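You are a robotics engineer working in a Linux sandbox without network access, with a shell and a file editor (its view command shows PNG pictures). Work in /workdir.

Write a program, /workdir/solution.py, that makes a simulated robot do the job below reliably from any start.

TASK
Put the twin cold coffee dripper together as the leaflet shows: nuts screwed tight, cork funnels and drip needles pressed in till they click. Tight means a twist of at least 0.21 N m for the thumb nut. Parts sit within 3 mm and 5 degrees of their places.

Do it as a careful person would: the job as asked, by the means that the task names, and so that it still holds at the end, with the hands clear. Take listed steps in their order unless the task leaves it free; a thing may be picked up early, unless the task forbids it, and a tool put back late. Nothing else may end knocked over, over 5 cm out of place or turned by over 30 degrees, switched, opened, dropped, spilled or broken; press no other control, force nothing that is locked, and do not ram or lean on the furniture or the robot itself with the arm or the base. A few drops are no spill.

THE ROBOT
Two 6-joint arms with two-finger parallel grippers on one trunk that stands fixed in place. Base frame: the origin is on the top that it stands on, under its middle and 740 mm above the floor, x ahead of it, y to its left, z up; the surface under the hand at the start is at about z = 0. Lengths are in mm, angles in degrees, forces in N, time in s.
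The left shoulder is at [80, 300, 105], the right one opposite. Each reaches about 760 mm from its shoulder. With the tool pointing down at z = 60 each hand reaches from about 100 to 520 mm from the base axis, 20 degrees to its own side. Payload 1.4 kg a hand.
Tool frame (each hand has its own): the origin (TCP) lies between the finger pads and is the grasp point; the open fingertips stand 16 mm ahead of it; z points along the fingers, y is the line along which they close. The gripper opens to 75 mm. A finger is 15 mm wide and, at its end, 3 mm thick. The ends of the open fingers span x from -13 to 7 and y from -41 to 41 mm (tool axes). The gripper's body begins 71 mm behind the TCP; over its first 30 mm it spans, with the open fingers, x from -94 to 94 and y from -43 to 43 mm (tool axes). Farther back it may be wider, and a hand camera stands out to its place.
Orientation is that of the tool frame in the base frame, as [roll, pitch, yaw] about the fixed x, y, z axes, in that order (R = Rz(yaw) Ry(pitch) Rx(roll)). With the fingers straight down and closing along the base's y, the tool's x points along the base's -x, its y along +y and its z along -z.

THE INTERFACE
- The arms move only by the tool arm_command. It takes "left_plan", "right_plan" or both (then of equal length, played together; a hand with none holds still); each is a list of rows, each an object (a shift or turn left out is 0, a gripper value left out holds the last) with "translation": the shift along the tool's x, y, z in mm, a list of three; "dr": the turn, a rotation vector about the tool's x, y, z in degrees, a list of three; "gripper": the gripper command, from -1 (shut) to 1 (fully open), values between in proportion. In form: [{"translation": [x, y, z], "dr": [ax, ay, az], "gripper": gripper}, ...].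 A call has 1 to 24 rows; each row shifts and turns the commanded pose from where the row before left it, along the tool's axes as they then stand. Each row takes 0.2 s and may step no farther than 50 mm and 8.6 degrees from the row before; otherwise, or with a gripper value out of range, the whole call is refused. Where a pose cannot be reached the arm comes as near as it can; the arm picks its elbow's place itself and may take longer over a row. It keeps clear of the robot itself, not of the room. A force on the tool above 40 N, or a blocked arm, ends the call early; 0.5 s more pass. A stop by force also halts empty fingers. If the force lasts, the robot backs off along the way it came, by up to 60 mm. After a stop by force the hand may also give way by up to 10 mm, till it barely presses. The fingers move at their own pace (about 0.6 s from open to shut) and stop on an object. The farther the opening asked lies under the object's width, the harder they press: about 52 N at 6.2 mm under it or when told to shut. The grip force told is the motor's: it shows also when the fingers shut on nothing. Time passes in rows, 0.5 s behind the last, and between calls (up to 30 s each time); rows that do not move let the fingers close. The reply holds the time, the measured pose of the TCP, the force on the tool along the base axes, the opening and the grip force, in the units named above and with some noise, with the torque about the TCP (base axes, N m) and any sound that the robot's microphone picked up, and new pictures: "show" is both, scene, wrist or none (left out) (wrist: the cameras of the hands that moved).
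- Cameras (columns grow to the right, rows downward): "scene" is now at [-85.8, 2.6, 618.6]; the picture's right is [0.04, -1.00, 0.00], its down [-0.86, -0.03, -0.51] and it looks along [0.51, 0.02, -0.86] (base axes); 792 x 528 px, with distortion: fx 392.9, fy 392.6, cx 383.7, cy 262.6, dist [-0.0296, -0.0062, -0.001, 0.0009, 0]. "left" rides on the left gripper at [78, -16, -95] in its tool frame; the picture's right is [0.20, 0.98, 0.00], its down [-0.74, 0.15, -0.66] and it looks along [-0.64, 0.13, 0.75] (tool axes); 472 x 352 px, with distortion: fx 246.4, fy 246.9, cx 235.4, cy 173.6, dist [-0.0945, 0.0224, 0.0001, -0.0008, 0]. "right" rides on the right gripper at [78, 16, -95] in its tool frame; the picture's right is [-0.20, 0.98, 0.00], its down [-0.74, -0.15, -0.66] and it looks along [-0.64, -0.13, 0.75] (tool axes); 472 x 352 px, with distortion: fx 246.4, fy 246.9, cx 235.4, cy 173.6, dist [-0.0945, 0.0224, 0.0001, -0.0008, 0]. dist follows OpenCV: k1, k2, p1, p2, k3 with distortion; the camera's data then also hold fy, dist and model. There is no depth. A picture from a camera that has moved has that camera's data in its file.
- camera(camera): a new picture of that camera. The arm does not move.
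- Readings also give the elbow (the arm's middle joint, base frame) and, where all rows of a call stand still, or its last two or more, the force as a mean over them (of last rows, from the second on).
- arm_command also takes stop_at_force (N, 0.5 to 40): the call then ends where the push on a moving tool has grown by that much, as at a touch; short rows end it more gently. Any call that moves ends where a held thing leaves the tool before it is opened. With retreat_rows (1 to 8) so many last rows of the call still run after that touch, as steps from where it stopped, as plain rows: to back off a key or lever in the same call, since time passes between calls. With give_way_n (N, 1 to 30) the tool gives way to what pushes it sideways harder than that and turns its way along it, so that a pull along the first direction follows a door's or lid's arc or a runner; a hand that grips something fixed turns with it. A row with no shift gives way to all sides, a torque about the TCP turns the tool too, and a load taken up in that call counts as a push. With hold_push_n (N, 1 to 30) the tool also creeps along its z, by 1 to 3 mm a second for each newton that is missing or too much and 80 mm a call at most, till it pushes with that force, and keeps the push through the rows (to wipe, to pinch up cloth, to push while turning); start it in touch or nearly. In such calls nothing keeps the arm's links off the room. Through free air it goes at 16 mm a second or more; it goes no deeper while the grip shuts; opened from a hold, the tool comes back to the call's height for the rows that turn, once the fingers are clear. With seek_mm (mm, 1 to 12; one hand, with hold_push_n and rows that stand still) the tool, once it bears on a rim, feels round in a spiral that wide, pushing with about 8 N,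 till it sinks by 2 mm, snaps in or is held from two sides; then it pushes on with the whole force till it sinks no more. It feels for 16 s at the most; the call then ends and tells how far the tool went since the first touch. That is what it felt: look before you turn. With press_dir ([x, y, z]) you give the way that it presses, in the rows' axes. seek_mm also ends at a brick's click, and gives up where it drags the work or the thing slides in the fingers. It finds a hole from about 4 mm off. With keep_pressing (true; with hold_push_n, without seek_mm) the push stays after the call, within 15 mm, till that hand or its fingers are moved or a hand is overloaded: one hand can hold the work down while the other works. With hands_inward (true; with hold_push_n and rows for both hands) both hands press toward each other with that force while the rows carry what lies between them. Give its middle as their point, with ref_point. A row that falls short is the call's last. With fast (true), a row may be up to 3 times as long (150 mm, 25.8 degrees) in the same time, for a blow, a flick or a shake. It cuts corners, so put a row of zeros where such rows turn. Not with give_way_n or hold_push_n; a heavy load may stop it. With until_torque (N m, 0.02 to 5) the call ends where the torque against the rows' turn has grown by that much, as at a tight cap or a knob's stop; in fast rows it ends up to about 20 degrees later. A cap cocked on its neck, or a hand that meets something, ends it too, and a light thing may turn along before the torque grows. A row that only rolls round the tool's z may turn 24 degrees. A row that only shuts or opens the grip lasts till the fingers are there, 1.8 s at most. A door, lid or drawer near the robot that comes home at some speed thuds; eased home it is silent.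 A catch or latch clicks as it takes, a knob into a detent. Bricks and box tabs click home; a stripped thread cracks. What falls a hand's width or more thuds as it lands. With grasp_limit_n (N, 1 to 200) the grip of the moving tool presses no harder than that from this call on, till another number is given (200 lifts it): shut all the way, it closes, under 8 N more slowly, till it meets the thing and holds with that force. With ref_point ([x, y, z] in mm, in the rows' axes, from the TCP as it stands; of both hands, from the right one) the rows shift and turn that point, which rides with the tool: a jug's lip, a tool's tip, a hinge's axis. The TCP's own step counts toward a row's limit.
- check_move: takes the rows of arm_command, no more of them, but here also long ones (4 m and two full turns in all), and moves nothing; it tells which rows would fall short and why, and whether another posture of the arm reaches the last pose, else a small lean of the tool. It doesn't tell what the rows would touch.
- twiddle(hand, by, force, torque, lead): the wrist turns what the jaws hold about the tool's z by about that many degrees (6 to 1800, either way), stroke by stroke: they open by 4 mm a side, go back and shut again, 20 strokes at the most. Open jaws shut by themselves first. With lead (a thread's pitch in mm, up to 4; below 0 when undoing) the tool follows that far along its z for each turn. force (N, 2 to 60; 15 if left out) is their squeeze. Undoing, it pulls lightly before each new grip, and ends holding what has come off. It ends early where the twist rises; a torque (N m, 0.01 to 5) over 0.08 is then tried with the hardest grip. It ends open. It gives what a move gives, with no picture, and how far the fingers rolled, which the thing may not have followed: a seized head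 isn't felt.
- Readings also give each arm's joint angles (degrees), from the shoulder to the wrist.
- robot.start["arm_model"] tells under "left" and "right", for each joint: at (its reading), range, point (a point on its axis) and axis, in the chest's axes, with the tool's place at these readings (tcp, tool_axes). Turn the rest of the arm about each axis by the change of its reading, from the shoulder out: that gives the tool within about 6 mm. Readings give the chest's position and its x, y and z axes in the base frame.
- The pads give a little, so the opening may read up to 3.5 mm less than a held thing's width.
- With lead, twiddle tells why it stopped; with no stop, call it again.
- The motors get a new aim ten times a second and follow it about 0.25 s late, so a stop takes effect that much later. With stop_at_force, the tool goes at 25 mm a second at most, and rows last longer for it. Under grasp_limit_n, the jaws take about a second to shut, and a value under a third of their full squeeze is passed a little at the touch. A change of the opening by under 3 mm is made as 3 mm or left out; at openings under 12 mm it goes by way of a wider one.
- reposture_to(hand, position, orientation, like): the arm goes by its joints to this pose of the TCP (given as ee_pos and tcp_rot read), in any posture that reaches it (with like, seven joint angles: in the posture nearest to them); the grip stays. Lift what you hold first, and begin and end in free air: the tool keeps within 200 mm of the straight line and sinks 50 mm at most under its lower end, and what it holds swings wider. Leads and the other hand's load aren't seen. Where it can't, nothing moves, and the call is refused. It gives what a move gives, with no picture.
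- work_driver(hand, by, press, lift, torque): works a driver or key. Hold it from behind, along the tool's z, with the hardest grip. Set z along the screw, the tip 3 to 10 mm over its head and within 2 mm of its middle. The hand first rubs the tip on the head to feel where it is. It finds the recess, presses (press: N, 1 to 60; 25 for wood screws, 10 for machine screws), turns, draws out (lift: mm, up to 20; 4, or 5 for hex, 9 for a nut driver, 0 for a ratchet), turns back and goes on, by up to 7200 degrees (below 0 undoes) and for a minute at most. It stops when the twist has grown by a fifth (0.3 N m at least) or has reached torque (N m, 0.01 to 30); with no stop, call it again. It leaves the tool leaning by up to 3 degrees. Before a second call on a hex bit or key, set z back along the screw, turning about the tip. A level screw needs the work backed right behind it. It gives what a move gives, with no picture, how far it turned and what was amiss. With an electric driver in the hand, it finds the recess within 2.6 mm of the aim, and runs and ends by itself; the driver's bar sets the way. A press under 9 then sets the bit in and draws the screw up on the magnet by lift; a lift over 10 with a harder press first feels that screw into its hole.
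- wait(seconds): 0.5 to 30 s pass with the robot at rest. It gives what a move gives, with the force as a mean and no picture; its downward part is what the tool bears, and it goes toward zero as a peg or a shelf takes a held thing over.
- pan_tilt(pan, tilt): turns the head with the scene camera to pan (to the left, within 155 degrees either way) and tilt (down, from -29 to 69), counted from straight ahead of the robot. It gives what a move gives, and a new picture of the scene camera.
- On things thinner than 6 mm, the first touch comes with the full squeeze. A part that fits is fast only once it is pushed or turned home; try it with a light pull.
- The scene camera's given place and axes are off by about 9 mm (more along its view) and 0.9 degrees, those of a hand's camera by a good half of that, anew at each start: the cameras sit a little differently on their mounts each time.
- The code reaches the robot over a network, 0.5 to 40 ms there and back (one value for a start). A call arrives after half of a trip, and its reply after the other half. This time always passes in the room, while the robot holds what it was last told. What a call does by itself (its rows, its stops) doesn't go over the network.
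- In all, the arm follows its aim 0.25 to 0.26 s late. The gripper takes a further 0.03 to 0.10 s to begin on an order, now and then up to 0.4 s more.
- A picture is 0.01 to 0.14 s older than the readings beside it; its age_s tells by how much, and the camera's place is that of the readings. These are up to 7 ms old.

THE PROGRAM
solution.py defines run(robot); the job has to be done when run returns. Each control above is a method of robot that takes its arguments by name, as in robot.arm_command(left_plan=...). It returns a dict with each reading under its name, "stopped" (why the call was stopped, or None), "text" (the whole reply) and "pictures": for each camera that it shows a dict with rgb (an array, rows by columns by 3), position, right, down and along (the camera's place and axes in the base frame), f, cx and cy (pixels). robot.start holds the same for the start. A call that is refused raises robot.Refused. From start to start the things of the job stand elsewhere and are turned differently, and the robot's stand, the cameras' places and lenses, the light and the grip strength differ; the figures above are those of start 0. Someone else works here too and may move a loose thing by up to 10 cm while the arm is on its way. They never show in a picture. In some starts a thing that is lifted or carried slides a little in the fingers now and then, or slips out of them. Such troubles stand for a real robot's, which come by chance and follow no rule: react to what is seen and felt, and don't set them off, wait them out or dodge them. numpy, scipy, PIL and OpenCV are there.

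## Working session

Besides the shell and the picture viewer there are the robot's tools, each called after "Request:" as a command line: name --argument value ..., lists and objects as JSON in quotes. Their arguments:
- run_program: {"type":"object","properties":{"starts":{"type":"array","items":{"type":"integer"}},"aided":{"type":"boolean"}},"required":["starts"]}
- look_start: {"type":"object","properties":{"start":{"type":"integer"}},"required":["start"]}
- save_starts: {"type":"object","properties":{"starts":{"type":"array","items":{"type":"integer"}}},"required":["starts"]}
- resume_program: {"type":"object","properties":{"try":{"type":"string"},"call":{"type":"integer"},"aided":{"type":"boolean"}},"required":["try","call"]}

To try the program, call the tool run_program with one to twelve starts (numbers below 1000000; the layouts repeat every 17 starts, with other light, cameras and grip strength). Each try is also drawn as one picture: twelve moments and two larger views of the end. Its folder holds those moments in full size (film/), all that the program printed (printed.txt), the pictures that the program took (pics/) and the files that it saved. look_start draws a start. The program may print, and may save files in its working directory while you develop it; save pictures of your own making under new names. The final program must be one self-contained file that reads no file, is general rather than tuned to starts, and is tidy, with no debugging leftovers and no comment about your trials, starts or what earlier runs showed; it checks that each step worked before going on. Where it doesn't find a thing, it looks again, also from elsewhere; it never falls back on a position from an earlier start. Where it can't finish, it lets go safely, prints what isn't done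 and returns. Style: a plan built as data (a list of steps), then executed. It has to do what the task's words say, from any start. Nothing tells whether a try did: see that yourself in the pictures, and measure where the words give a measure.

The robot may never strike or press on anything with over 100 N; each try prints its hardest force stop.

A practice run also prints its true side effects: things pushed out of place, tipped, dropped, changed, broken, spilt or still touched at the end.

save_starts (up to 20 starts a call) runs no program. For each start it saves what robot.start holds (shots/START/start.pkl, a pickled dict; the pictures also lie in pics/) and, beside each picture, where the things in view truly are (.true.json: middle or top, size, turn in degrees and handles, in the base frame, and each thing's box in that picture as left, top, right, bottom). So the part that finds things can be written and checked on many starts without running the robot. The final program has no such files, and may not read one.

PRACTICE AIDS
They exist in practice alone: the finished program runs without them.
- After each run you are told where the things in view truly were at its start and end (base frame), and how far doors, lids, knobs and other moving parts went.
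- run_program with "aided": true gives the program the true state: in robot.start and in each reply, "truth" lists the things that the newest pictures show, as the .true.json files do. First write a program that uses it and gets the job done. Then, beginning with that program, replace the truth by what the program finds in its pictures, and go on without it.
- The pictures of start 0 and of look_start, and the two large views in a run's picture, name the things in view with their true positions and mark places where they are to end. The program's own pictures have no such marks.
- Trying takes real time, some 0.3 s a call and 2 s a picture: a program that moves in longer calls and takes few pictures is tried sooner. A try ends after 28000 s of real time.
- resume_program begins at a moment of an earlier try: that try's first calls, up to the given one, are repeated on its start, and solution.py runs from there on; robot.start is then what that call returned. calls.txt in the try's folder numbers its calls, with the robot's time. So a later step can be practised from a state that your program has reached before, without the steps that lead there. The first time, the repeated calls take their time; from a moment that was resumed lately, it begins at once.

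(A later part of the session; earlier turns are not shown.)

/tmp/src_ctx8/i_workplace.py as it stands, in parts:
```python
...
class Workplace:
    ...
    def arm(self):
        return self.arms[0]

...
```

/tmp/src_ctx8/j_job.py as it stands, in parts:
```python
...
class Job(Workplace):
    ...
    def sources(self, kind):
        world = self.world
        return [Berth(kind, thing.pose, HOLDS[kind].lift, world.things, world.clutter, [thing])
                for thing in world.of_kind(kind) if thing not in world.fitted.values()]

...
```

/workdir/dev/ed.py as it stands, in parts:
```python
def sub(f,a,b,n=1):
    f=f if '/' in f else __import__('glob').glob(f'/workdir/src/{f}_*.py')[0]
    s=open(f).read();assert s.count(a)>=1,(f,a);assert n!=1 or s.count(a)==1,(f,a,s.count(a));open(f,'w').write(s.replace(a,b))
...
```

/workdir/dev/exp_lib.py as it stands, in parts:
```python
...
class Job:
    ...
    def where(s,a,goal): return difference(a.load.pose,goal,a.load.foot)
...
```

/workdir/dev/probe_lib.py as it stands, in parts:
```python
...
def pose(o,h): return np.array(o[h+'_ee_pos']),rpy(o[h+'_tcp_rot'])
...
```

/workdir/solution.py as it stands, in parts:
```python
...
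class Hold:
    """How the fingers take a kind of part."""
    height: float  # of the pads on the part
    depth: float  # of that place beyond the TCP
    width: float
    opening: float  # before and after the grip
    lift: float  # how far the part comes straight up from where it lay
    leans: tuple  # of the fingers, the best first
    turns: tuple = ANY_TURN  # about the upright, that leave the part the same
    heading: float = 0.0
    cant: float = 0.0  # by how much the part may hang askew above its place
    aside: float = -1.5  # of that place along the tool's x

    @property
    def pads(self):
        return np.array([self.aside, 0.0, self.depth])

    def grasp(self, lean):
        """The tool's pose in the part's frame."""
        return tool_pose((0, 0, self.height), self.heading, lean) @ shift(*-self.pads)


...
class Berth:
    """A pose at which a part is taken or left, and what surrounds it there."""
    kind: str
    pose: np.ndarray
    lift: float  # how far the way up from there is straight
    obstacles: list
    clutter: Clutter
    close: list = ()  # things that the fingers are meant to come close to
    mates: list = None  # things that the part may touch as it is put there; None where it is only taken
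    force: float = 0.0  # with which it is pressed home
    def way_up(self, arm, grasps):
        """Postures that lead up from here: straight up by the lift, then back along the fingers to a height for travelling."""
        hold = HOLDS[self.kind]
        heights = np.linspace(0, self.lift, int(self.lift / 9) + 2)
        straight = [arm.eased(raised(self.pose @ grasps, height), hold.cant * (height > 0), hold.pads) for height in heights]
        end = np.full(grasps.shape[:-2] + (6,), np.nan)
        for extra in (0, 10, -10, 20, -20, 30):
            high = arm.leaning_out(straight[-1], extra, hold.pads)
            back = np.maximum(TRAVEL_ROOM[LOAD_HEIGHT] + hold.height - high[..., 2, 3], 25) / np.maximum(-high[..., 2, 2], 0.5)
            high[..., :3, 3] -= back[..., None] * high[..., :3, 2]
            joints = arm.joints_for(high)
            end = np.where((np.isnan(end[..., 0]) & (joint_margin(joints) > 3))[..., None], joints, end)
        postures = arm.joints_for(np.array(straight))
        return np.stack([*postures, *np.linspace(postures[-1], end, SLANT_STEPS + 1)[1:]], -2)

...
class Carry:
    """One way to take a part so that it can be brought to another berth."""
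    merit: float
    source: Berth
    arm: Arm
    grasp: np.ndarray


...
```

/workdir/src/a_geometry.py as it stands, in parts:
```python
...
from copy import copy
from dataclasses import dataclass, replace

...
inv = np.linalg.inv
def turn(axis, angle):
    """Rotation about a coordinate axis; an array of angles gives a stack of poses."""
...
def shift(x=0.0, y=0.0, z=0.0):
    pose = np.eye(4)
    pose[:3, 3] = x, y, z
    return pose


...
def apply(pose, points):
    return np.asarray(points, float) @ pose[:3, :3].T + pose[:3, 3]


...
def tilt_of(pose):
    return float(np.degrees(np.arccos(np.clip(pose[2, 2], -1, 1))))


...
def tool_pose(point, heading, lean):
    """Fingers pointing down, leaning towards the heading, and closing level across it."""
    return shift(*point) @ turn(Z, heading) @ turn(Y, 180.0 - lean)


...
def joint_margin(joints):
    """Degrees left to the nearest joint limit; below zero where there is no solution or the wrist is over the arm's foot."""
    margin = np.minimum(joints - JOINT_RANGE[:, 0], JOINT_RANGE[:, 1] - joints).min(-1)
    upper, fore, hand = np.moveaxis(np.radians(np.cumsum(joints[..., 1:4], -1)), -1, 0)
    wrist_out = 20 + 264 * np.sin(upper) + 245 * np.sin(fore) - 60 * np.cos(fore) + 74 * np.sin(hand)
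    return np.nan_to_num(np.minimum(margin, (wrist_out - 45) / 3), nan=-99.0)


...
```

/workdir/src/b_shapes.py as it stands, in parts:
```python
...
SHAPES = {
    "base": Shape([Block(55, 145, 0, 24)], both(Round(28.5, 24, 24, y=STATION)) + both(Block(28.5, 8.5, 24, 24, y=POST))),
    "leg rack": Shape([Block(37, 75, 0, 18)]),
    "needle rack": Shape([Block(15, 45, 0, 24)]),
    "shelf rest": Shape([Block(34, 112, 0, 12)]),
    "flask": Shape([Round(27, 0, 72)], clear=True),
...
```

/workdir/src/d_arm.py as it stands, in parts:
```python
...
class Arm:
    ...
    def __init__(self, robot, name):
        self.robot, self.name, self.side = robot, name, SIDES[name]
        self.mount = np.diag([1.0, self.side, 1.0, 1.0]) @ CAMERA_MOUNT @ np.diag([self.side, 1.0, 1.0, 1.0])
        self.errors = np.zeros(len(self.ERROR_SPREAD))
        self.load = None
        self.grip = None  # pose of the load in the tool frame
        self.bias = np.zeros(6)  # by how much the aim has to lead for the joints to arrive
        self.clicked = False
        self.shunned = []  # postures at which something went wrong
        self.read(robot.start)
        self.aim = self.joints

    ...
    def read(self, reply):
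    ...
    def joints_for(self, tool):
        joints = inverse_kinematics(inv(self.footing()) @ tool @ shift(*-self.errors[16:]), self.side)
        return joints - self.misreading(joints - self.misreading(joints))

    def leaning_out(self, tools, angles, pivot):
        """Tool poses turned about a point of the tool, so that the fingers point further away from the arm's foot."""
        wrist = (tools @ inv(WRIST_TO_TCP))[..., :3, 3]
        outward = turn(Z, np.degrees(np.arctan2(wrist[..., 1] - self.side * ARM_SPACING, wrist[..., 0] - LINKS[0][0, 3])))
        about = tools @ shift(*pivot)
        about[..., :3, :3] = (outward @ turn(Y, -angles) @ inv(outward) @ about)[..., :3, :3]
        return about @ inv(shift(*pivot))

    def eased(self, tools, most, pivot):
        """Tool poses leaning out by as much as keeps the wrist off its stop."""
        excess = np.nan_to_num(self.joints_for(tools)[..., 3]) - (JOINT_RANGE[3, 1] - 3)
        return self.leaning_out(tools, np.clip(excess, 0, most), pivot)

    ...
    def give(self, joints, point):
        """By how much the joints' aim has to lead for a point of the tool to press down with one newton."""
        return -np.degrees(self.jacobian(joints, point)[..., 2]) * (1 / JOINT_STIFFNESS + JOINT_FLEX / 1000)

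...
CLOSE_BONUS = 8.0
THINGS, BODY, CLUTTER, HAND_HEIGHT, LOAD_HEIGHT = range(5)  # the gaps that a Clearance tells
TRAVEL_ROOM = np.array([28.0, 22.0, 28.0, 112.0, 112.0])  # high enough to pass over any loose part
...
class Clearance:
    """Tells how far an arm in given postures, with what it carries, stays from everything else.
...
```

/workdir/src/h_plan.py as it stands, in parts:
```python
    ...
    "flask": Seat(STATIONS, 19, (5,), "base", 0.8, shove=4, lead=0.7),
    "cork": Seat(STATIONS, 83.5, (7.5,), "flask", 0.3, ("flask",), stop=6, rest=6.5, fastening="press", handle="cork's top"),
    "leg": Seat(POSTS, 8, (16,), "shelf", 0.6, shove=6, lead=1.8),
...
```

```bash
cd /workdir; cat src/j_*.py
```

```text
# ---------------------------------------------------------------------------
# Handling the parts
# ---------------------------------------------------------------------------
HOVER = 10.0  # height over a rim from which the hand looks before it goes in
PRESSING_FORCES = (19, 19, 19, 22, 22, 26, 26, 30)  # N, one after the other
PRELOAD = 12.0  # N with which a press begins
THREAD_TURNS, THREAD_PITCH = 6.0, 1.0
TIGHT_TWIST = 0.30  # N m; safely over what is asked, and under that at which the fingers slip
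LEAST_TWIST = 0.25  # as the mean of many readings, where the fingers do slip
SEAT_TOLERANCE = np.array([4.5, 4.5, 3.5, 4, 4, 9])  # by how much a part may seem to be off its place


def spiral(count):
    """Offsets along and across the camera's view that cover ever more ground around the middle."""
    return [np.sqrt(k) * np.array([1.4 * np.cos(2.4 * k), 0.8 * np.sin(2.4 * k), 0]) for k in range(count)]


def clearly_better(view, thing, rival, others):
    return view.bears_out(thing, others) > 1.15 * view.bears_out(rival, others) + 0.03


class Job(Workplace):
    """The steps of the plan."""

    def __init__(self, robot):
        super().__init__(robot)
        self.way_out = []  # postures that lead back up from where the hand has gone down
        self.turned = {}  # degrees by which each nut has been screwed down
        self.fastened = set()  # the parts that have clicked or are tight

    # -- places ---------------------------------------------------------------

    def seat_pose(self, step):
        return self.world.seat(*step.key)

    def beside(self, step):
        return [thing for (kind, place), thing in self.world.fitted.items() if kind in SEATS[step.kind].beside and place * step.place >= 0]

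    def seat_berth(self, step):
        seat, world = SEATS[step.kind], self.world
        assembly = [world.base, *world.fitted.values()]
        obstacles = [thing for thing in world.things if thing.kind != step.kind or thing in assembly]
        return Berth(step.kind, raised(self.seat_pose(step), seat.stop), seat.rims[0] + HOVER - seat.stop, obstacles, world.clutter,
                     self.beside(step), assembly)

    def sources(self, kind):
        world = self.world
        return [Berth(kind, thing.pose, HOLDS[kind].lift, world.things, world.clutter, [thing])
                for thing in world.of_kind(kind) if thing not in world.fitted.values()]

    def free_spots(self, kind):
        """Berths on the bare table, the roomiest first."""
        world = self.world
        obstacles = [thing for thing in world.things if thing is not self.arm.load]
        places = np.array([(x, y, 0) for x in range(140, 500, 20) for y in range(-600, 601, 20)], float)
        room = np.min([thing.distance(places + 10 * UP) for thing in obstacles + ROBOT_BODY + [world.clutter]], 0)
        room[~world.near_base(places, 380)] = 0
        while room.max() > 50:
            place = places[room.argmax()]
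            room[norm(places - place, axis=1) < 50] = 0
            yield Berth(kind, shift(*place) @ turn(Z, yaw_of(world.base.pose)), HOLDS[kind].lift, obstacles, world.clutter, mates=[])

    # -- going down to a berth and back up --------------------------------------

    def descend(self, way):
        """From the top of a way up to where it becomes straight, and a picture from there."""
        self.way_out = way
        return self.arm.view(self.arm.follow(way[:-SLANT_STEPS - 2:-1], rest=2, show="wrist"))

    def leave(self):
        """Back up to the height for travelling, and a picture from there."""
        arm, way = self.arm, self.way_out
        self.way_out = []
        nearest = norm(arm.tool(way)[:, :3, 3] - arm.tool()[:3, 3], axis=1).argmin()
        return arm.view(arm.follow(way[min(nearest + 1, len(way) - 1):] + arm.bias, rest=2, show="wrist"))

    def steer(self, poses, **options):
        """Move the load through nearby poses."""
        return self.arm.glide(self.holding(np.array(poses)), **options)

    def holding(self, poses):
        arm = self.arm
        return arm.eased(poses @ inv(arm.grip), HOLDS[arm.load.kind].cant, arm.grip[:3, 3])

    def height_over(self, goal):
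        return self.arm.load.foot[2] - goal[2, 3]

    # -- taking -----------------------------------------------------------------

    def fetch(self, target):
        """Take up a part in such a way that it can be brought to the target."""
        for attempt in range(8):
            if not self.sources(target.kind):
                self.search([target.kind])
            sources = self.sources(target.kind)
            if not sources:
                raise DeadEnd(f"no {target.kind} is to be found")
            carry = best_carry(sources, target, self.arms)
            if carry is None or carry.merit < 10:
                carry = self.stage(sources, target, carry)
            if carry and self.take(carry, look_around=attempt < 3):
                return
            self.search(LOOSE_KINDS if attempt < 3 else [target.kind])
        raise Trouble(f"the {target.kind} is not where it seemed to be")

    def stage(self, sources, target, direct):
        """Move an awkwardly placed part to a free spot, unless the direct way, which is then returned, is no worse."""
        for spot in self.free_spots(target.kind) if target.kind in LOOSE_KINDS else ():
            onward = best_carry([replace(spot, mates=None)], target, self.arms)
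            carry = onward and onward.merit > 35 and best_carry(sources, spot, self.arms, STAGING_LEANS)
            if carry and not (direct and direct.merit > carry.merit - 15):
                DEV("stage", spot.pose[:3, 3], carry.merit)
                if self.take(carry, look_around=True):
                    self.set_down(spot)
                return None
            if carry:
                break
        if direct is None:
            raise Trouble(f"neither hand can get at the {target.kind}")
        return direct

    def take(self, carry, look_around):
        """Take up a part; tells whether things were as expected, and it did."""
        self.use(carry.arm)
        arm, world, thing = self.arm, self.world, carry.source.close[0]
        hold = HOLDS[thing.kind]
        DEV("take", thing.kind, thing.foot, arm.name, carry.merit, 180 - tilt_of(carry.grasp), heading_of(thing.pose @ carry.grasp))
        views = [self.go_and_look(carry.source.way_up(arm, carry.grasp)[-1], hold.opening)]
        near = [other for other in world.things if other.kind in LOOSE_KINDS and other not in world.fitted.values()
                and other is not thing and look_around and norm(other.foot - thing.foot) < 200]
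        as_known = world.review(views[0], [thing] + near)
        DEV("view", "approach", views[0], [thing] + near, world.things)
        if as_known:
            views.append(self.descend(replace(carry.source, pose=thing.pose).way_up(arm, carry.grasp)))
            as_known = world.review(views[1], [thing])
            if not as_known:
                DEV("view", "look", views[1], [thing], world.things)
                views.append(self.leave())
        if not as_known:
            world.find_missing(views[-1])
            return False
        pose = pinpoint(views, thing, world.things)
        DEV("view", "look", views[1], [Thing(thing.kind, pose)], [other for other in world.things if other is not thing])
        DEV("truth", arm, Thing(thing.kind, pose))
        self.way_out = replace(carry.source, pose=pose).way_up(arm, carry.grasp)
        tool = pose @ carry.grasp
        arm.glide(arm.eased(np.array([raised(tool, height) for height in np.linspace(hold.lift, 1, 4)[1:]]), hold.cant, hold.pads))
        arm.settle(tool)
        self.close_on(thing.kind)
        slip = difference(inv(arm.tool()) @ pose, inv(carry.grasp), hold.pads)
        arm.load, arm.grip = thing, nudge(slip * [1, 0, 1, 0, 1, 0], hold.pads) @ inv(carry.grasp)
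        DEV("gripped", arm.opening, slip)
        if thing.kind == "shelf" and not world.of_kind("shelf rest"):
            world.things.append(Thing("shelf rest", thing.pose @ shift(z=-FIXTURES["shelf"][0])))
        self.check_load(self.leave())
        return True

    def check_load(self, view):
        """Make sure that the part is still between the fingers, and see whether it has slid."""
        arm, thing = self.arm, self.arm.load
        hold, view = HOLDS[thing.kind], view.suited_to(thing.kind)
        if abs(arm.opening - hold.width) > 5:
            raise Trouble(f"the {thing.kind} has left the fingers")
        frame, others = arm.tool() @ shift(*hold.pads), [other for other in self.world.things if other is not thing]
        steady, slid = copy(thing), copy(thing)
        align(view, [steady], others, frame, [0.7, 0.5, 0.7, 0.5, 1, 0.5], (2, 1.5, 1.5))
        align(view, [slid], others, frame, [3, 0.5, 3, 0.5, 5, 0.5], search=True)
        DEV("inhand", *[x for t in (steady, slid) for x in (difference(inv(frame) @ t.pose, inv(frame) @ thing.pose, np.zeros(3)), view.bears_out(t, others))])
        DEV("truth", arm, thing)
        if clearly_better(view, slid, steady, others):
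            DEV("SLID", slid.foot - thing.foot)
            thing.pose, arm.grip = slid.pose, inv(arm.tool()) @ slid.pose
        DEV("view", "inhand", view, [thing], others)

    # -- putting ----------------------------------------------------------------

    def bring(self, berth):
        """Carry the load to just above a berth. Returns its turn there, and a picture."""
        arm = self.arm
        merit, grasp = berth.best(arm, inv(arm.grip))
        DEV("bring", merit, heading_of(berth.pose @ grasp))
        if merit < NO_MERIT:
            raise Trouble(f"the {berth.kind} cannot be brought there as it is held")
        spin = grasp @ arm.grip
        self.check_load(self.go_and_look(berth.way_up(arm, grasp)[-1]))
        view = self.descend(berth.way_up(arm, spin @ inv(arm.grip)))
        self.check_load(view)
        return spin, view

    def set_down(self, spot):
        spin, _ = self.bring(spot)
        goal = spot.pose @ spin
        self.lower(goal, -2, 3, 0)
        self.let_go(standing(*self.arm.load.foot[:2], 0, yaw_of(goal)))
        self.leave()

    def let_go(self, pose):
        thing, self.arm.load = self.arm.load, None
        thing.pose = pose
        self.release(HOLDS[thing.kind].opening)

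    def release(self, opening):
        """Take the strain off the arm, then open the fingers."""
        self.arm.follow([self.arm.joints], rest=0)
        self.arm.follow([self.arm.aim], opening=opening, rest=3)

    def poise(self, pose, tolerance=0.9):
        """Bring the load to rest at a pose, always coming from above so that the joints' friction acts alike."""
        arm = self.arm
        for _ in range(5):
            self.steer([raised(pose, height) for height in (5.5, 5.5, 2.5, 0)])
            error = arm.load.foot - pose[:3, 3]
            good = norm(error[:2]) < tolerance and abs(error[2]) < 3.5
            DEV("poise", error)
            arm.learn_bias(self.holding(pose), 0.3 if good else 0.7)
            if good:
                return

    def lower(self, goal, end, enough, shove):
        """Lower the load to a height over a pose, with a push if it sticks; tells whether it came down far enough."""
        arm, start = self.arm, self.height_over(goal)
        if start > end + 2:
            self.steer([raised(goal, height) for height in np.linspace(start, end, int((start - end) / 4) + 2)[1:]])
        if shove and self.height_over(goal) > enough:
            DEV("shove", shove, self.height_over(goal))
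            joints = arm.joints_for(self.holding(raised(goal, end + 2)))
            arm.follow([joints + arm.bias + shove * arm.give(joints, arm.grip[:3, 3])], rest=0)
        DEV("lower", difference(arm.load.pose, goal, arm.load.foot), end, enough)
        return self.height_over(goal) < enough

    def pass_rim(self, goal, rim, end, shove):
        """Try to bring the load past a rim and on down to a height; tells whether it went in."""
        self.poise(raised(goal, rim + 5))
        if rim - end > 6:
            if not self.lower(goal, rim - 6, rim - 3.5, shove):
                return False
            goal = shift(*(self.arm.load.foot - goal[:3, 3]) * [0.5, 0.5, 0]) @ goal
        return self.lower(goal, end - 2, end + 3, shove)

    def rise(self, goal, height):
        """Bring the load back up to a height over a pose, and take a picture from there."""
        heights = np.linspace(self.height_over(goal), height, int(abs(height - self.height_over(goal)) / 8) + 2)
        return self.arm.view(self.steer([raised(goal, height) for height in heights], rest=1, show="wrist"))

    def fit(self, step):
        """Put a part in its place."""
        seat = SEATS[step.kind]
        if step.key in self.world.fitted:
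            return
        if not self.arm.load:
            self.fetch(self.seat_berth(step))
        arm, thing = self.arm, self.arm.load
        spin, view = self.bring(self.seat_berth(step))
        arm.clicked = False
        for rim, end in zip(seat.rims, [rim + HOVER for rim in seat.rims[1:]] + [seat.stop]):
            for offset in spiral(8):
                goal = Sighting(self.world, view, step).seat() @ spin
                DEV("goal", offset, difference(goal, self.seat_pose(step) @ spin, goal[:3, 3]))
                goal = shift(*apply(turn(Z, heading_of(arm.tool())), offset + [seat.lead, 0, 0])) @ goal
                if self.pass_rim(goal, rim, end, seat.shove):
                    break
                view = self.rise(goal, rim + HOVER)
                self.check_load(view)
            else:
                raise Trouble(f"the {step.kind} does not go in")
            if end > seat.stop:
                view = arm.view()
                self.check_load(view)
        self.world.fitted[step.key] = thing
        self.turned[thing] = 0.0
        if arm.clicked:
            self.fastened.add(thing)
        self.let_go(raised(self.seat_pose(step), seat.rest * (not arm.clicked)) @ spin)
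        self.verify(self.leave(), step)

    def verify(self, view, step):
        """Make sure by a picture that a part sits in its place; if it does not, it counts as a loose part again."""
        world = self.world
        thing = world.fitted.pop(step.key)
        sighting = Sighting(world, view, step)
        expected = sighting.seat() @ inv(self.seat_pose(step)) @ thing.pose
        view, others = view.suited_to(thing.kind), [seen for other, seen in sighting.copies.items() if other is not thing]
        seated, astray = Thing(thing.kind, expected), Thing(thing.kind, expected)
        align(view, [seated], others, expected, [1.5, 1.5, 1.5, 1, 1, 0], search=True)
        off, _ = align(view, [astray], others, expected, [3, 3, 6, 4, 4, 0], search=True)
        DEV("VERIFY", str(step), off, view.bears_out(seated, others), view.bears_out(astray, others))
        DEV("view", "verify", view, [astray], others)
        DEV("truth", self.arm, thing)
        if clearly_better(view, astray, seated, others) and (np.abs(off) > SEAT_TOLERANCE).any():
            thing.pose = thing.pose @ nudge(off)
            raise Trouble(f"the {thing.kind} sits askew")
        if view.bears_out(seated, others) < 0.2:
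            world.lose(thing)
            raise Trouble(f"the {thing.kind} is not in its place")
        world.fitted[step.key] = thing

    # -- fastening --------------------------------------------------------------

    def fastening_berth(self, step, force=0.0):
        world, thing = self.world, self.world.fitted[step.key]
        return Berth(SEATS[step.kind].handle or step.kind, shift(*thing.foot) @ turn(Z, yaw_of(world.base.pose)), 18,
                     world.things, world.clutter, [thing] + self.beside(step), force=force)

    def approach(self, step, berth, arm, grasp):
        """Bring the hand down to a part that is in its place; returns its berth as the camera sees it."""
        self.use(arm)
        way = berth.way_up(arm, grasp)
        self.go(way[-1], HOLDS[berth.kind].opening)
        seen = Sighting(self.world, self.descend(way), step).seat()
        berth = replace(berth, pose=seen @ inv(self.seat_pose(step)) @ berth.pose)
        self.way_out = berth.way_up(arm, grasp)
        arm.glide([raised(berth.pose, height) @ grasp for height in (10, 5, 1)])
        arm.settle(berth.pose @ grasp)
        return berth

    def close_on(self, kind):
        arm = self.arm
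        arm.follow([arm.aim], opening=0, rest=4)
        if abs(arm.opening - HOLDS[kind].width) > 4:
            arm.shunned.append(arm.joints)
            raise Trouble(f"the fingers did not close on the {kind}")

    def press(self, step):
        """Press a part in till it clicks."""
        self.fit(step)
        thing = self.world.fitted[step.key]
        if thing in self.fastened:
            return
        berth = self.fastening_berth(step, PRESSING_FORCES[3])
        hold, carry = HOLDS[berth.kind], best_carry([berth], berth, self.arms)
        if carry is None:
            raise Trouble(f"neither hand can press the {step.kind}")
        self.approach(step, berth, carry.arm, carry.grasp)
        if hold.width < hold.opening:
            self.close_on(berth.kind)
        arm, start = self.arm, self.arm.joints
        with suppress(Trouble):  # under this strain the arm may count as blocked; the click alone tells
            self.bear_down(hold.pads)
        if arm.clicked:
            self.fastened.add(thing)
            thing.pose = self.seat_pose(step)
        arm.resync(arm.joints_for(blend(arm.tool(start), arm.tool(), 0.5)))
        self.release(hold.opening)
        view = self.leave()
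        if thing not in self.fastened:
            arm.shunned.append(start)
            self.verify(view, step)
            raise Trouble(f"the {step.kind} did not click")

    def bear_down(self, point):
        """Press straight down with a point of the tool, ever harder, till something clicks."""
        arm, start = self.arm, self.arm.joints
        give, arm.clicked = arm.give(start, point), False
        arm.follow([start + share * PRELOAD * give for share in (0.5, 0.5, 1)], rest=0)
        way, spin = (give @ arm.jacobian(start, point)).reshape(2, 3) @ link_poses(arm.aim, arm.side)[-1][:3, :3]
        for force in PRESSING_FORCES:
            if not arm.clicked:
                arm.command([{"dr": (0.7 * spin).tolist()}] * 3, hold_push_n=force, press_dir=(way / norm(way)).tolist())
                DEV("press", force, apply(arm.tool(), point) - apply(arm.tool(start), point))

    def best_stroke(self, berth):
        """The arm and the grasp for the longest clockwise stroke about a nut, and its length."""
        turns, options = np.arange(350, -1, -10.0), []
        for rank, arm in enumerate(self.arms):
            for lean in HOLDS["nut"].leans[:4]:
                grasps = turn(Z, turns) @ HOLDS["nut"].grasp(lean)
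                merits = berth.merits(arm, grasps)
                for steps in range(4, 15):
                    worst = np.min([np.roll(merits, -k) for k in range(steps + 1)], 0)
                    options.append((4 * steps + worst.max() - 6 * rank - 0.3 * abs(lean - 22), arm, grasps[worst.argmax()], 10.0 * steps))
        merit, arm, grasp, stroke = max(options, key=lambda option: option[0])
        if merit < NO_MERIT:
            raise Trouble("neither hand can turn the nut")
        DEV("stroke", arm.name, merit, 180 - tilt_of(grasp), heading_of(grasp), stroke)
        return arm, grasp, stroke

    def tighten(self, step):
        """Screw a nut down stroke by stroke, till the wrist feels that it is tight."""
        self.fit(step)
        nut, hold, berth = self.world.fitted[step.key], HOLDS["nut"], self.fastening_berth(step)
        if nut in self.fastened:
            return
        arm, grasp, stroke = self.best_stroke(berth)
        berth = self.approach(step, berth, arm, grasp)
        seat = raised(berth.pose, -self.nut_height(nut))

        def swing(start, end, pace, opening, pause, rest):
            """Set the fingers, wait so many rows for them, and turn the hand about the nut."""
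            angles = np.linspace(start, end, int(np.ceil(abs(end - start) / pace)) + 1)[1:]
            aims = arm.joints_for(raised(seat, self.nut_height(nut) - 0.5) @ turn(Z, -angles) @ grasp) + arm.bias
            arm.send([arm.aim] * pause + [*aims] + [aims[-1]] * rest, {0: opening}, fast=True)

        idle, twists, angle = [0.055], [0.0], 0.0  # idle: the twists that the joints' friction alone shows
        limit = max(self.turned[nut], 360 * THREAD_TURNS) + 400
        while nut not in self.fastened and self.turned[nut] < limit:
            if angle > stroke - 5:
                swing(angle, 0, 23, hold.opening - 6, 2, 1)
                angle = 0.0
            free = 360 * THREAD_TURNS - 120 - self.turned[nut]
            by = min(stroke - angle, free if free > 24 else 24 if twists[-1] < 0.07 else 9 if twists[-1] < 0.18 else 5)
            swing(angle, angle + by, 17, 0, 0 if angle else 3, 2)
            angle, self.turned[nut] = angle + by, self.turned[nut] + by
            nut.pose = raised(self.seat_pose(step), self.nut_height(nut))
            if abs(arm.opening - hold.width) > 4:
                raise Trouble("the fingers lost the nut")
            if free > 24:
                idle.append(arm.twist)
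            twists.append(arm.twist - np.median(idle))
            DEV("twist", self.turned[nut], twists[-1], arm.aim - arm.joints, arm.reply[f"{arm.name}_moment"], arm.opening)
            if twists[-1] > TIGHT_TWIST or np.mean(twists[-8:]) > LEAST_TWIST:
                self.fastened.add(nut)
        self.way_out = replace(berth, pose=seat).way_up(arm, turn(Z, -angle) @ grasp)
        arm.follow([arm.aim], opening=hold.opening, rest=3)
        view = self.leave()
        if nut not in self.fastened:
            self.verify(view, step)
            raise Trouble("the nut does not get tight")

    def nut_height(self, nut):
        return THREAD_PITCH * max(0.0, THREAD_TURNS - self.turned[nut] / 360)

    # -- when things go wrong -----------------------------------------------------

    def recover(self):
        """Relax the arm and bring it up into free air, with whatever it still holds."""
        arm = self.arm
        arm.resync()
        if arm.load and abs(arm.opening - HOLDS[arm.load.kind].width) > 5:
            self.world.lose(arm.load)
            arm.load = None
        if not arm.load:
            arm.follow([arm.aim], opening=min(FULL_OPENING, max(arm.opening + 16, 34)), rest=3)
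        if len(self.way_out):
            self.leave()

    def attempt(self, step, tries=8):
        for number in range(1, tries + 1):
            try:
                if number > 1:
                    self.recover()
                DEV("step", self, step)
                return getattr(self, step.action)(step)
            except Trouble as trouble:
                DEV("TROUBLE", str(step), trouble)
                if number == tries or isinstance(trouble, DeadEnd):
                    raise

    def withdraw(self):
        """Put down what is still in the hand, and get the hands clear."""
        for _ in range(3):
            with suppress(Trouble):
                self.recover()
                arm = self.arm
                for spot in self.free_spots(arm.load.kind) if arm.load else ():
                    if arm.load and spot.best(arm, inv(arm.grip))[0] > NO_MERIT:
                        self.set_down(spot)
                return self.park()
```

```bash
cd /workdir; cat dev/sum.py; python3 dev/sum.py 043 | cut -c1-260 | head -120
```

```text
import sys,glob,re
for f in sorted(glob.glob(f'/workdir/runs/{sys.argv[1]}*/log.txt'),key=lambda f:int(re.search(r'start(\d+)',f)[1])):
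    L=open(f).read().splitlines();print('==',f.split('/')[-2],L[-1]);step='survey';cnt={}
    for l in L:
        if l.startswith('STEP'): step=' '.join(l.split()[1:-4]).replace('the ','')
        elif l.startswith(('TROUBLE','lost','stage ','CRASH','  REFUSED','NOTE')): print('   ',step,'|',l[:170])
        elif l.startswith('goal'): cnt[step]=cnt.get(step,0)+1
        elif l.startswith('  #') and 'heard' in l and 'snap' not in l: print('   ',step,'|',l[:150])
    many={k.rsplit(' ',1)[0]:v for k,v in cnt.items() if v>(2 if any(x in k for x in('tank','needle','lid')) else 1)}
    if many: print('    pecks',many)
== 043_start0 gripped 15.3 [ 0.07 -1.05 -0.02  0.14  0.14  0.02]
== 043_start2 END sim 1332.2 real 2487 cpu 91
    fit left cork state_67.pkl | lost cork [160.33 246.45  -0.  ]
    press right cork state_113.pkl | TROUBLE press the right cork the cork sits askew
    press right cork state_132.pkl | TROUBLE press the right cork the cork sits askew
    pecks {'fit shelf': 2}
== 043_start5 END sim 496.3 real 851 cpu 81
    fit right cork state_76.pkl | TROUBLE fit the right cork the cork sits askew
    fit right cork state_91.pkl | lost cork [371.07 210.03  81.1 ]
    fit right cork state_91.pkl | TROUBLE fit the right cork no cork is to be found
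== 043_start8 END sim 1221.2 real 2241 cpu 81
    pecks {'fit right nut': 2}
== 043_start9 END sim 1083.2 real 2234 cpu 93
    fit right leg state_114.pkl | TROUBLE fit the right leg the leg does not go in
    fit right leg state_158.pkl | TROUBLE fit the right leg the leg does not go in
    fit right leg state_203.pkl | TROUBLE fit the right leg the leg does not go in
    fit right nut state_360.pkl | TROUBLE fit the right nut the left arm fell short
    fit left cup state_425.pkl |   #433 arm_command left t=893.5 real=4.3 rows=14 F=[0.1, 1.2, 0.6] w=0.0 {'stopped': 'stopped in row 6 (left hand): the held thing left the tool; the 
    fit left cup state_425.pkl | TROUBLE fit the left cup the left arm was stopped in row 6 (left hand): the held thing left the tool; the commanded pose is now the measured one
    fit left cup state_425.pkl | lost cup [265.36 437.46 155.72]
    fit right cup state_451.pkl | TROUBLE fit the right cup no cup is to be found
    pecks {'fit right leg': 6}
== 043_start10    pic v139_inhand.jpg
    pecks {'fit right nut': 6}
== 043_start11 END sim 766.5 real 1404 cpu 57
    tighten right nut state_268.pkl | TROUBLE tighten the right nut the fingers lost the nut
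    tighten right nut state_280.pkl | TROUBLE tighten the right nut the fingers lost the nut
    tighten right nut state_289.pkl | TROUBLE tighten the right nut the fingers lost the nut
    tighten right nut state_297.pkl | TROUBLE tighten the right nut the fingers lost the nut
    tighten right nut state_305.pkl | TROUBLE tighten the right nut the fingers lost the nut
    tighten right nut state_316.pkl | TROUBLE tighten the right nut the fingers lost the nut
    tighten right nut state_325.pkl | TROUBLE tighten the right nut the fingers lost the nut
    tighten right nut state_336.pkl | TROUBLE tighten the right nut the fingers lost the nut
    pecks {'fit right leg': 4, 'fit shelf': 2}
== 043_start12 END sim 300.9 real 403 cpu 44
    fit left flask state_23.pkl | lost flask [535.   364.81   0.  ]
    fit left flask state_23.pkl | TROUBLE fit the left flask the left arm was stopped in row 10 (left hand): the held thing left the tool; the commanded pose is now the measured one
    fit left flask state_23.pkl | lost flask [465.41 274.86  97.02]
    fit right flask state_53.pkl | TROUBLE fit the right flask no flask is to be found
== 043_start13 END sim 1492.6 real 2856 cpu 97
    fit left leg state_98.pkl | TROUBLE fit the left leg the leg does not go in
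    fit left leg state_152.pkl | TROUBLE fit the left leg the leg does not go in
    fit left leg state_205.pkl | TROUBLE fit the left leg the leg does not go in
    fit left leg state_257.pkl | TROUBLE fit the left leg the leg does not go in
    fit left leg state_309.pkl | TROUBLE fit the left leg the leg does not go in
    pecks {'fit left leg': 4}
== 043_start14 END sim 325.5 real 679 cpu 48
    fit shelf state_138.pkl | TROUBLE fit the shelf the left arm was stopped in row 6 (left hand): the held thing left the tool; the commanded pose is now the measured one
    fit shelf state_138.pkl | lost shelf [257.91 272.11  65.67]
    fit shelf state_146.pkl | TROUBLE fit the shelf no shelf is to be found
== 043_start15 END sim 1205.0 real 2441 cpu 82
    pecks {'fit right leg': 6, 'fit right nut': 2, 'fit left needle': 3, 'fit right needle': 3}
== 043_start16 END sim 912.3 real 1855 cpu 67
    fit right nut state_214.pkl | lost nut [141.1  278.54  -0.  ]
    fit right tank state_386.pkl | lost tank [629.58  -5.88   0.  ]
    fit right tank state_386.pkl | CRASH Traceback (most recent call last):
    pecks {'fit left leg': 2, 'fit right nut': 3}
```

```bash
cd /workdir; cat dev/rel.py dev/ed.py dev/lib.py dev/inhand_data.py dev/build.py; grep -h FINAL runs/043_start12/log.txt runs/043_start9/log.txt runs/039_start4/log.txt runs/043_start14/log.txt runs/043_start5/log.txt runs/043_start11/log.txt| cut -c1-900
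```

```text
import sys,glob,re,numpy as np
np.set_printoptions(precision=1,suppress=True,linewidth=200,floatmode='fixed',sign=' ')
Y0=[-30,70,70,270,-80,270,-230,170,70,270,20,-30,70,270,270,170,270]
arr=lambda s:np.array([float(x) for x in re.findall(r'-?\d+\.?\d*(?:e-?\d+)?',s)])
rows=[]
for f in sorted(sum([glob.glob(f'/workdir/runs/{p}*/log.txt') for p in sys.argv[1].split(',')],[])):
    n=int(re.search(r'start(\d+)',f)[1]);y0=Y0[n%17];T=open(f).read()
    m=re.search(r'thing base (\[.*?\])',T)
    if not m: continue
    off=arr(m[1])[:2]-[370,y0];seen=set()
    for blk in T.split('STEP ')[1:]:
        name=blk.split(' state')[0]
        if name in seen or not name.startswith('fit') or 'goal' not in blk: continue
        seen.add(name);kind=name.split()[-1];pre=blk[:blk.index('\ngoal')].splitlines();tr=[i for i,l in enumerate(pre) if 'truth' in l]
        if not tr: continue
        l=pre[tr[-1]];b=arr(l.split('believed-true')[1])[:3];tilt=arr(l.split('tilt')[1])[0]
        if len(pre)>tr[-1]+1 and pre[tr[-1]+1].startswith('SLID'): b=b+arr(pre[tr[-1]+1])
        g=arr(blk[blk.index('\ngoal'):].splitlines()[1])[3:6]
        if abs(b).max()>30: continue
        hd=arr([x for x in pre if x.startswith('bring')][-1])[1];c,s=np.cos(np.radians(hd)),np.sin(np.radians(hd));R=np.array([[c,s],[-s,c]])
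        rows.append((kind,n,R@(b[:2]-off),b[2],R@g[:2],g[2],R@(off+g[:2]-b[:2]),g[2]-b[2],tilt,blk.count('\ngoal')))
print('kind start | load err (along,across,z) | locate | relative err | tilt pecks')
for k in 'flask cork leg shelf nut cup filter tank needle lid'.split():
    R=[r for r in rows if r[0]==k]
    if not R: continue
    if len(sys.argv)>2:
        for r in R: print(f'  {k:7s}{r[1]:3d}',np.r_[r[2],r[3]],np.r_[r[4],r[5]],np.r_[r[6],r[7]],r[8],r[9])
    A=np.array([np.r_[r[2],r[3],r[4],r[5],r[6],r[7]] for r in R]);print(f'{k:7s}n={len(R):2d} mean',A.mean(0),'sd',A.std(0))
def sub(f,a,b,n=1):
    f=f if '/' in f else __import__('glob').glob(f'/workdir/src/{f}_*.py')[0]
    s=open(f).read();assert s.count(a)>=1,(f,a);assert n!=1 or s.count(a)==1,(f,a,s.count(a));open(f,'w').write(s.replace(a,b))
def between(f,a,b,new):
    f=f if '/' in f else __import__('glob').glob(f'/workdir/src/{f}_*.py')[0]
    s=open(f).read();assert s.count(a)==1,(f,a,s.count(a));i=s.index(a);j=s.index(b,i+1) if b else len(s);open(f,'w').write(s[:i]+new+s[j:])
import glob,pickle,sys,time,json,os
def DEV(*a): pass
for _f in sorted(glob.glob('/workdir/src/[a-y]_*.py')): exec(compile(open(_f).read(),_f,'exec'))
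np.set_printoptions(precision=2,suppress=True,linewidth=200)
NAMES={'coffee flask':'flask','cork funnel':'cork','dripper leg':'leg','dripper shelf':'shelf','thumb nut':'nut','grounds cup':'cup','mesh filter':'filter','water tank':'tank','drip needle':'needle','tank lid':'lid'}
class Fake:
    def __init__(s,start): s.start=start
def draw(view,things,others=None,S=2,col=(0,255,0),img=None):
    if img is None: img=cv2.resize(view.rgb,None,fx=S,fy=S,interpolation=cv2.INTER_CUBIC)
    for t in things:
        P,_=view.visible_edges(t,things if others is None else others)
        for u in view.project(P): cv2.circle(img,tuple(np.round(((u+.5)*S-.5)*8).astype(int)),7,col,-1,cv2.LINE_AA,3)
    return img
def save(f,img): cv2.imwrite(f,np.ascontiguousarray(img[...,::-1]))
def grid(ims,cols):
    h=max(i.shape[0] for i in ims);w=max(i.shape[1] for i in ims);M=np.zeros((h*((len(ims)+cols-1)//cols),w*cols,3),np.uint8)
    for k,i in enumerate(ims): M[k//cols*h:k//cols*h+i.shape[0],k%cols*w:k%cols*w+i.shape[1]]=i
    return M
exec(open('/workdir/dev/lib.py').read())
import re
class Upk(pickle.Unpickler):
    def persistent_load(s,p): return None if p[0]=='log' else globals()[p[1]] if p[0]=='cls' else SHAPES[p[1]] if p[0]=='shape' else None
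def nums(s): return np.array([float(x) for x in re.findall(r'-?\d+\.?\d*(?:e-?\d+)?',s)])
def picture(png):
    p=json.load(open(png[:-4]+'.json'));p['rgb']=cv2.imread(png)[...,::-1].copy();return p
_small={}
def small(f): return cv2.resize(cv2.imread(f),(59,44),interpolation=cv2.INTER_AREA).astype(np.float32)
def original(run,jpg):
    if run not in _small: _small[run]={f:small(f) for f in sorted(glob.glob(run+'/pics/*.png')) if 'scene' not in f}
    im=small(run+'/'+jpg);d={f:np.abs(im-p).mean() for f,p in _small[run].items()};b=min(d,key=d.get)
    return b if d[b]<2.5 else None
if __name__=='__main__':
  out=[]
  for run in sorted(sum([glob.glob(f'/workdir/runs/{p}_*') for p in sys.argv[1:]],[])):
    L=open(run+'/log.txt').read().splitlines();st=sorted(glob.glob(run+'/state_*.pkl'))
    if not st: continue
    job,_=Upk(open(st[0],'rb')).load();mounts={a.name:a.mount for a in job.arms};carry=0
    for i,l in enumerate(L):
        if l.startswith('  #'):
            n=int(l.split()[0][1:]);m=re.search(r' w=([\d.]+)',l)
            if m: w=float(m[1])
        elif l.startswith('take '):
            kind=l.split()[1];t=l.split(']')[1].split();hand=t[0];lean=float(t[2]);hold=HOLDS[kind]
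        elif l.startswith('gripped'):
            slip=nums(l)[1:];g0=nudge(slip*[1,0,1,0,1,0],hold.pads)@inv(hold.grasp(lean));g=g0;k=0;carry+=1;pecked=0
        elif l.startswith('lower'): pecked+=1
        elif l.startswith('inhand'):
            v=nums(l);err=None
            if L[i+1].startswith('   truth'):
                t=nums(L[i+1]);err=t[-2],t[5],t[-1]
                if norm(t[-4:-2])>45: err=None
            jpg=[x.split()[1] for x in L[i+1:i+5] if x.startswith('   pic')];has=jpg and original(run,jpg[0]);up=g0[:3,2]
            if has:
                p=json.load(open(has[:-4]+'.json'));up=mounts[hand][:3,:3]@np.array([p['right'][2],p['down'][2],p['along'][2]])
            d=dict(has=has,run=run,n=n,hand=hand,kind=kind,lean=lean,w=w,mount=mounts[hand],g0=g0,g=g,k=k,carry=carry,up=up,pecked=pecked,
                   dz=None if err is None else err[0]+(g0-g)[:3,3]@up,tilt=None if err is None else err[1],btilt=None if err is None else err[2])
            out.append(d);k+=1
            if any(x.startswith('SLID') for x in L[i+1:i+3]): g=shift(*hold.pads)@nudge(v[7:13])@shift(*-hold.pads)@g
  pickle.dump(out,open('/workdir/dev/inhand.pkl','wb'));print(len(out))
import glob,sys
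out=''.join(open(f).read() for f in sorted(glob.glob('/workdir/src/[a-z]_*.py')))
if 'final' in sys.argv: out=''.join(l for l in out.splitlines(True) if 'DEV(' not in l)
else: out+='\n\n'+open('/workdir/dev/harness.py').read()
open('/workdir/solution.py','w').write(out);compile(out,'solution.py','exec');print(len(out.split('\n')),'lines')
FINAL [('shelf', [245.0, 70.0, 17.0], 0), ('leg', [490.0, 120.0, 76.0], 0), ('flask', [467.0, 354.0, 27.0], 90), ('cup', [207.0, 459.0, 34.0], 0), ('filter', [406.0, 339.0, 30.0], 0), ('tank', [568.0, 444.0, 48.0], 0), ('lid', [481.0, 196.0, 8.0], 0), ('leg', [490.0, 20.0, 76.0], 0), ('flask', [369.0, 121.0, 55.0], 0), ('cup', [508.0, -236.0, 34.0], 0), ('filter', [106.0, -88.0, 30.0], 0), ('tank', [414.0, -224.0, 48.0], 0), ('lid', [159.0, -193.0, 8.0], 0), ('cork', [161.0, 258.0, 8.0], 0), ('nut', [158.0, 170.0, 8.0], 0), ('needle', [230.0, -117.0, 52.0], 0)]
FINAL [('shelf', [370.0, 269.0, 131.0], 0), ('leg', [370.0, 385.0, 80.0], 0), ('flask', [369.0, 221.0, 55.0], 0), ('cup', [282.0, 438.0, 30.0], 74), ('filter', [490.0, 402.0, 30.0], 0), ('tank', [337.0, 571.0, 48.0], 0), ('lid', [628.0, 606.0, 8.0], 0), ('leg', [370.0, 155.0, 80.0], 0), ('flask', [369.0, 320.0, 55.0], 0), ('cup', [370.0, 320.0, 152.0], 0), ('filter', [472.0, 146.0, 30.0], 0), ('tank', [494.0, -27.0, 48.0], 0), ('lid', [464.0, 66.0, 8.0], 0), ('cork', [369.0, 320.0, 92.0], 0), ('nut', [370.0, 385.0, 144.0], 0), ('needle', [230.0, 83.0, 52.0], 0)]
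FINAL [('shelf', [241.0, 270.0, 17.0], 0), ('leg', [370.0, 385.0, 80.0], 0), ('flask', [369.0, 320.0, 55.0], 0), ('cup', [472.0, 596.0, 34.0], 0), ('filter', [253.0, 502.0, 30.0], 0), ('tank', [588.0, 541.0, 48.0], 0), ('lid', [409.0, 469.0, 8.0], 0), ('leg', [370.0, 155.0, 80.0], 0), ('flask', [370.0, 221.0, 55.0], 0), ('cup', [343.0, -46.0, 34.0], 0), ('filter', [489.0, 141.0, 30.0], 0), ('tank', [446.0, 66.0, 48.0], 0), ('lid', [149.0, -10.0, 8.0], 0), ('cork', [369.0, 320.0, 92.0], 0), ('nut', [308.0, 456.0, 8.0], 0), ('needle', [230.0, 83.0, 52.0], 0)]
FINAL [('shelf', [245.0, 270.0, 17.0], 0), ('leg', [490.0, 320.0, 76.0], 0), ('flask', [370.0, 320.0, 55.0], 0), ('cup', [317.0, 470.0, 34.0], 0), ('filter', [567.0, 651.0, 30.0], 0), ('tank', [486.0, 585.0, 48.0], 0), ('lid', [406.0, 470.0, 8.0], 0), ('leg', [490.0, 220.0, 76.0], 0), ('flask', [369.0, 220.0, 55.0], 0), ('cup', [387.0, 54.0, 34.0], 0), ('filter', [299.0, 46.0, 30.0], 0), ('tank', [588.0, -4.0, 48.0], 0), ('lid', [480.0, 44.0, 8.0], 0), ('cork', [370.0, 320.0, 92.0], 0), ('nut', [489.0, 483.0, 8.0], 0), ('needle', [230.0, 83.0, 52.0], 0)]
FINAL [('shelf', [370.0, -30.0, 131.0], 0), ('leg', [370.0, -145.0, 80.0], 0), ('flask', [370.0, -80.0, 55.0], 0), ('cup', [477.0, 263.0, 34.0], 0), ('filter', [117.0, 0.0, 30.0], 0), ('tank', [248.0, 361.0, 48.0], 0), ('lid', [479.0, 155.0, 8.0], 0), ('leg', [370.0, 85.0, 80.0], 0), ('flask', [370.0, 19.0, 55.0], 0), ('cup', [49.0, -126.0, 34.0], 0), ('filter', [157.0, -202.0, 30.0], 0), ('tank', [519.0, -340.0, 48.0], 0), ('lid', [390.0, -329.0, 8.0], 0), ('cork', [370.0, 19.0, 92.0], 0), ('nut', [371.0, -106.0, 144.0], 0), ('needle', [230.0, -217.0, 52.0], 0)]
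```

```bash
cd /workdir
cat > src/g_grasping.py <<'E'


# ---------------------------------------------------------------------------
# Choosing the arm, and the way it holds a part
# ---------------------------------------------------------------------------
ANY_TURN = tuple(range(-180, 180, 10))
HALF_TURN = (0, 180)


@dataclass(frozen=True)
class Hold:
    """How the fingers take a kind of part."""
    height: float  # of the pads on the part
    depth: float  # of that place beyond the TCP
    width: float
    opening: float  # before and after the grip
    lift: float  # how far the part comes straight up from where it lay
    leans: tuple  # of the fingers against the part's axis, the best first
    proof: float = np.inf  # how much of a picture has to speak for it before the part counts as slid
    turns: tuple = ANY_TURN  # about its axis, that leave the part the same
    heading: float = 0.0
    cant: float = 0.0  # by how much the part may hang askew above its place
    aside: float = -1.5  # of the pads' place along the tool's x

    @property
    def pads(self):
        return np.array([self.aside, 0.0, self.depth])

    def grasp(self, lean):
        """The tool's pose in the part's frame."""
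        return tool_pose((0, 0, self.height), self.heading, lean) @ shift(*-self.pads)


HOLDS = {
    "flask": Hold(60, 4, 53.5, 75, 30, (15, 22, 8, 30, 38, 45, 52), 14),
    "cork": Hold(12, 10, 54.5, 75, 25, (10, 4, 16, 22), 7),
    "leg": Hold(90, 4, 15.5, 40, 22, (18, 14, 22, 10, 26, 30, 36), 4, HALF_TURN),
    "shelf": Hold(5, 10, 57.5, 75, 25, (25, 30, 20, 15, 10, 35), 15, HALF_TURN, heading=90, cant=8),
    "nut": Hold(11, 10, 26.5, 46, 25, (22, 16, 28, 10), 9),
    "cup": Hold(56, 4, 53.5, 75, 30, (28, 22, 35, 16, 42, 50), 8),
    "filter": Hold(54, 9, 11, 34, 25, (35, 28, 42, 22, 50, 56), 5),
    "tank": Hold(62, 4, 55.5, 75, 25, (35, 42, 28, 50, 56), 22),
    "needle": Hold(81, 9, 11, 34, 30, (50, 46, 54, 58, 62, 66), 7),
    "lid": Hold(13, 10, 54.5, 75, 25, (42, 39, 45, 36), 8),
    "lying leg": Hold(75, 11, 55, 75, 22, (), turns=HALF_TURN, heading=90),
    "cork's top": Hold(17, 16.5, 26, 26, 18, (10, 4, 16, 22, 28), aside=4.5),  # the fingertips stand on it
}


def staging_leans(source, target):
    """Leans for moving a part to a handier place, which share out between both ends by how much it is tilted there."""
    middle = round((tilt_of(source) + tilt_of(target)) / 2)
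    return tuple(dict.fromkeys(sign * (middle + more) for more in (10, 0, 5, 15, 20, -5, -10, 30, 38, 46, 54) for sign in (1, -1)))


def raised(pose, height):
    return shift(z=height) @ pose


@dataclass(frozen=True, eq=False)
class Berth:
    """A pose at which a part is taken or left, and what surrounds it there."""
    kind: str
    hold: Hold
    pose: np.ndarray
    lift: float  # how far the way up from there is straight
    obstacles: list
    clutter: Clutter
    close: list = ()  # things that the fingers are meant to come close to, the part itself first
    mates: list = None  # things that the part may touch as it is put there; None where it is only taken
    force: float = 0.0  # with which it is pressed home
    choices: dict = field(default_factory=dict, init=False)  # by arm and lean

    def way_up(self, arm, grasps):
        """Postures that lead up from here: straight up by the lift, then back along the fingers to a height for travelling."""
        hold = self.hold
        heights = np.linspace(0, self.lift, int(self.lift / 9) + 2)
        straight = [arm.eased(raised(self.pose @ grasps, height), hold.cant * (height > 0), hold.pads) for height in heights]
        hanging = max(hold.height * self.pose[2, 2], 30 * (tilt_of(self.pose) > 45))
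        end = np.full(grasps.shape[:-2] + (6,), np.nan)
        for extra in (0, 10, -10, 20, -20, 30):
            high = arm.leaning_out(straight[-1], extra, hold.pads)
            back = np.maximum(TRAVEL_ROOM[LOAD_HEIGHT] + hanging - high[..., 2, 3], 25) / np.maximum(-high[..., 2, 2], 0.5)
            high[..., :3, 3] -= back[..., None] * high[..., :3, 2]
            joints = arm.joints_for(high)
            end = np.where((np.isnan(end[..., 0]) & (joint_margin(joints) > 3))[..., None], joints, end)
        postures = arm.joints_for(np.array(straight))
        return np.stack([*postures, *np.linspace(postures[-1], end, SLANT_STEPS + 1)[1:]], -2)

    def merits(self, arm, grasps):
        """How good each of some grasps, which differ by a turn about the part's axis, is; far below zero where it will not do."""
        ways = self.way_up(arm, grasps)
        pressing = ways[:, 0] + self.force * arm.give(ways[:, 0], self.hold.pads)
        margin = np.minimum(joint_margin(ways).min(1), joint_margin(pressing))
        uneven = np.abs((self.pose @ grasps)[:, Z, Y])  # one finger is lower than the other
        merits, usable = np.full(len(ways), -999.0), (margin > 2) & (uneven < 0.55)
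        if usable.any():
            cargo = None if self.mates is None else apply(inv(grasps[0]), SHAPES[self.kind].surface)
            samples = ways[usable][:, [0, -SLANT_STEPS - 1, -4, -1]]
            clearance = Clearance(arm, self.obstacles, self.clutter, self.hold.opening, cargo, self.close, self.mates or ())
            things, body, room, height, _ = clearance(samples).min(1).T
            gap = np.minimum(things, height + CLOSE_BONUS)
            awkward = np.abs(samples[:, 0, 4:]) @ [0.04, 0.03] + 25 * uneven[usable]
            merits[usable] = (np.minimum(margin[usable], 8) + np.minimum(gap, 14) + 0.5 * np.minimum(body - 20, 0) + 0.3 * np.minimum(room, 25)
                              + 0.3 * np.minimum(room, 0) - awkward - 500 * ((gap < 4) | (body < -7) | (room < -50)))
        return merits

    def best(self, arm, grasp):
        """The best way for an arm to turn a grasp about the part's axis: its merit, and the turned grasp."""
        grasps = turn(Z, np.array(self.hold.turns, float)) @ grasp
        merits = self.merits(arm, grasps)
        return merits.max(), grasps[merits.argmax()]

    def choice(self, arm, lean):
        if (arm, lean) not in self.choices:
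            self.choices[arm, lean] = self.best(arm, self.hold.grasp(lean))
        return self.choices[arm, lean]

    def as_source(self):
        return replace(self, hold=HOLDS[self.kind] if tilt_of(self.pose) < 45 else self.hold, mates=None)


@dataclass(frozen=True)
class Carry:
    """One way to take a part so that it can be brought to another berth."""
    merit: float
    source: Berth = None
    target: Berth = None
    arm: Arm = None
    grasp: np.ndarray = None


SLANT_STEPS = 5
FULL_MERIT, NO_MERIT = 29.5, -100.0  # of a berth that leaves nothing to be desired, and of one that will not do


def best_carry(sources, target, arms, staging=False):
    """The best way to bring one of the parts to the target, preferring the first arm; it has no arm where there is none."""
    leans = staging_leans(sources[0].pose, target.pose) if staging else target.hold.leans
    options = sorted(((0.6 if staging else 1.4) * number + 3 * rank, rank, lean) for rank in range(len(arms)) for number, lean in enumerate(leans))
    best = Carry(NO_MERIT)
    for cost, rank, lean in options:
        for source in sources if 2 * FULL_MERIT - cost > best.merit + 2 else ():
            merit, grasp = source.choice(arms[rank], lean)
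            if merit + FULL_MERIT - cost > best.merit + 2:
                merit += target.choice(arms[rank], lean)[0] - cost
                best = max(best, Carry(merit, source, target, arms[rank], grasp), key=lambda carry: carry.merit)
    return best
E
python3 - <<'E'
exec(open('/workdir/dev/ed.py').read())
sub('a','from dataclasses import dataclass, replace','from dataclasses import dataclass, field, replace')
sub('d','''        self.grip = None  # pose of the load in the tool frame
''','''        self.hold = None  # how the load is held
        self.grip = None  # pose of the load in the tool frame
''')
E
grep -n "\.field\|field" src/*.py | head
```

```text
src/a_geometry.py:3:from dataclasses import dataclass, field, replace
src/f_survey.py:118:        self.field = self.CELL * (ndimage.distance_transform_edt(~solid) - ndimage.distance_transform_edt(solid))
src/f_survey.py:125:        return ndimage.map_coordinates(self.field, index, order=1, mode="nearest") - self.CELL / 2
src/g_grasping.py:72:    choices: dict = field(default_factory=dict, init=False)  # by arm and lean
```

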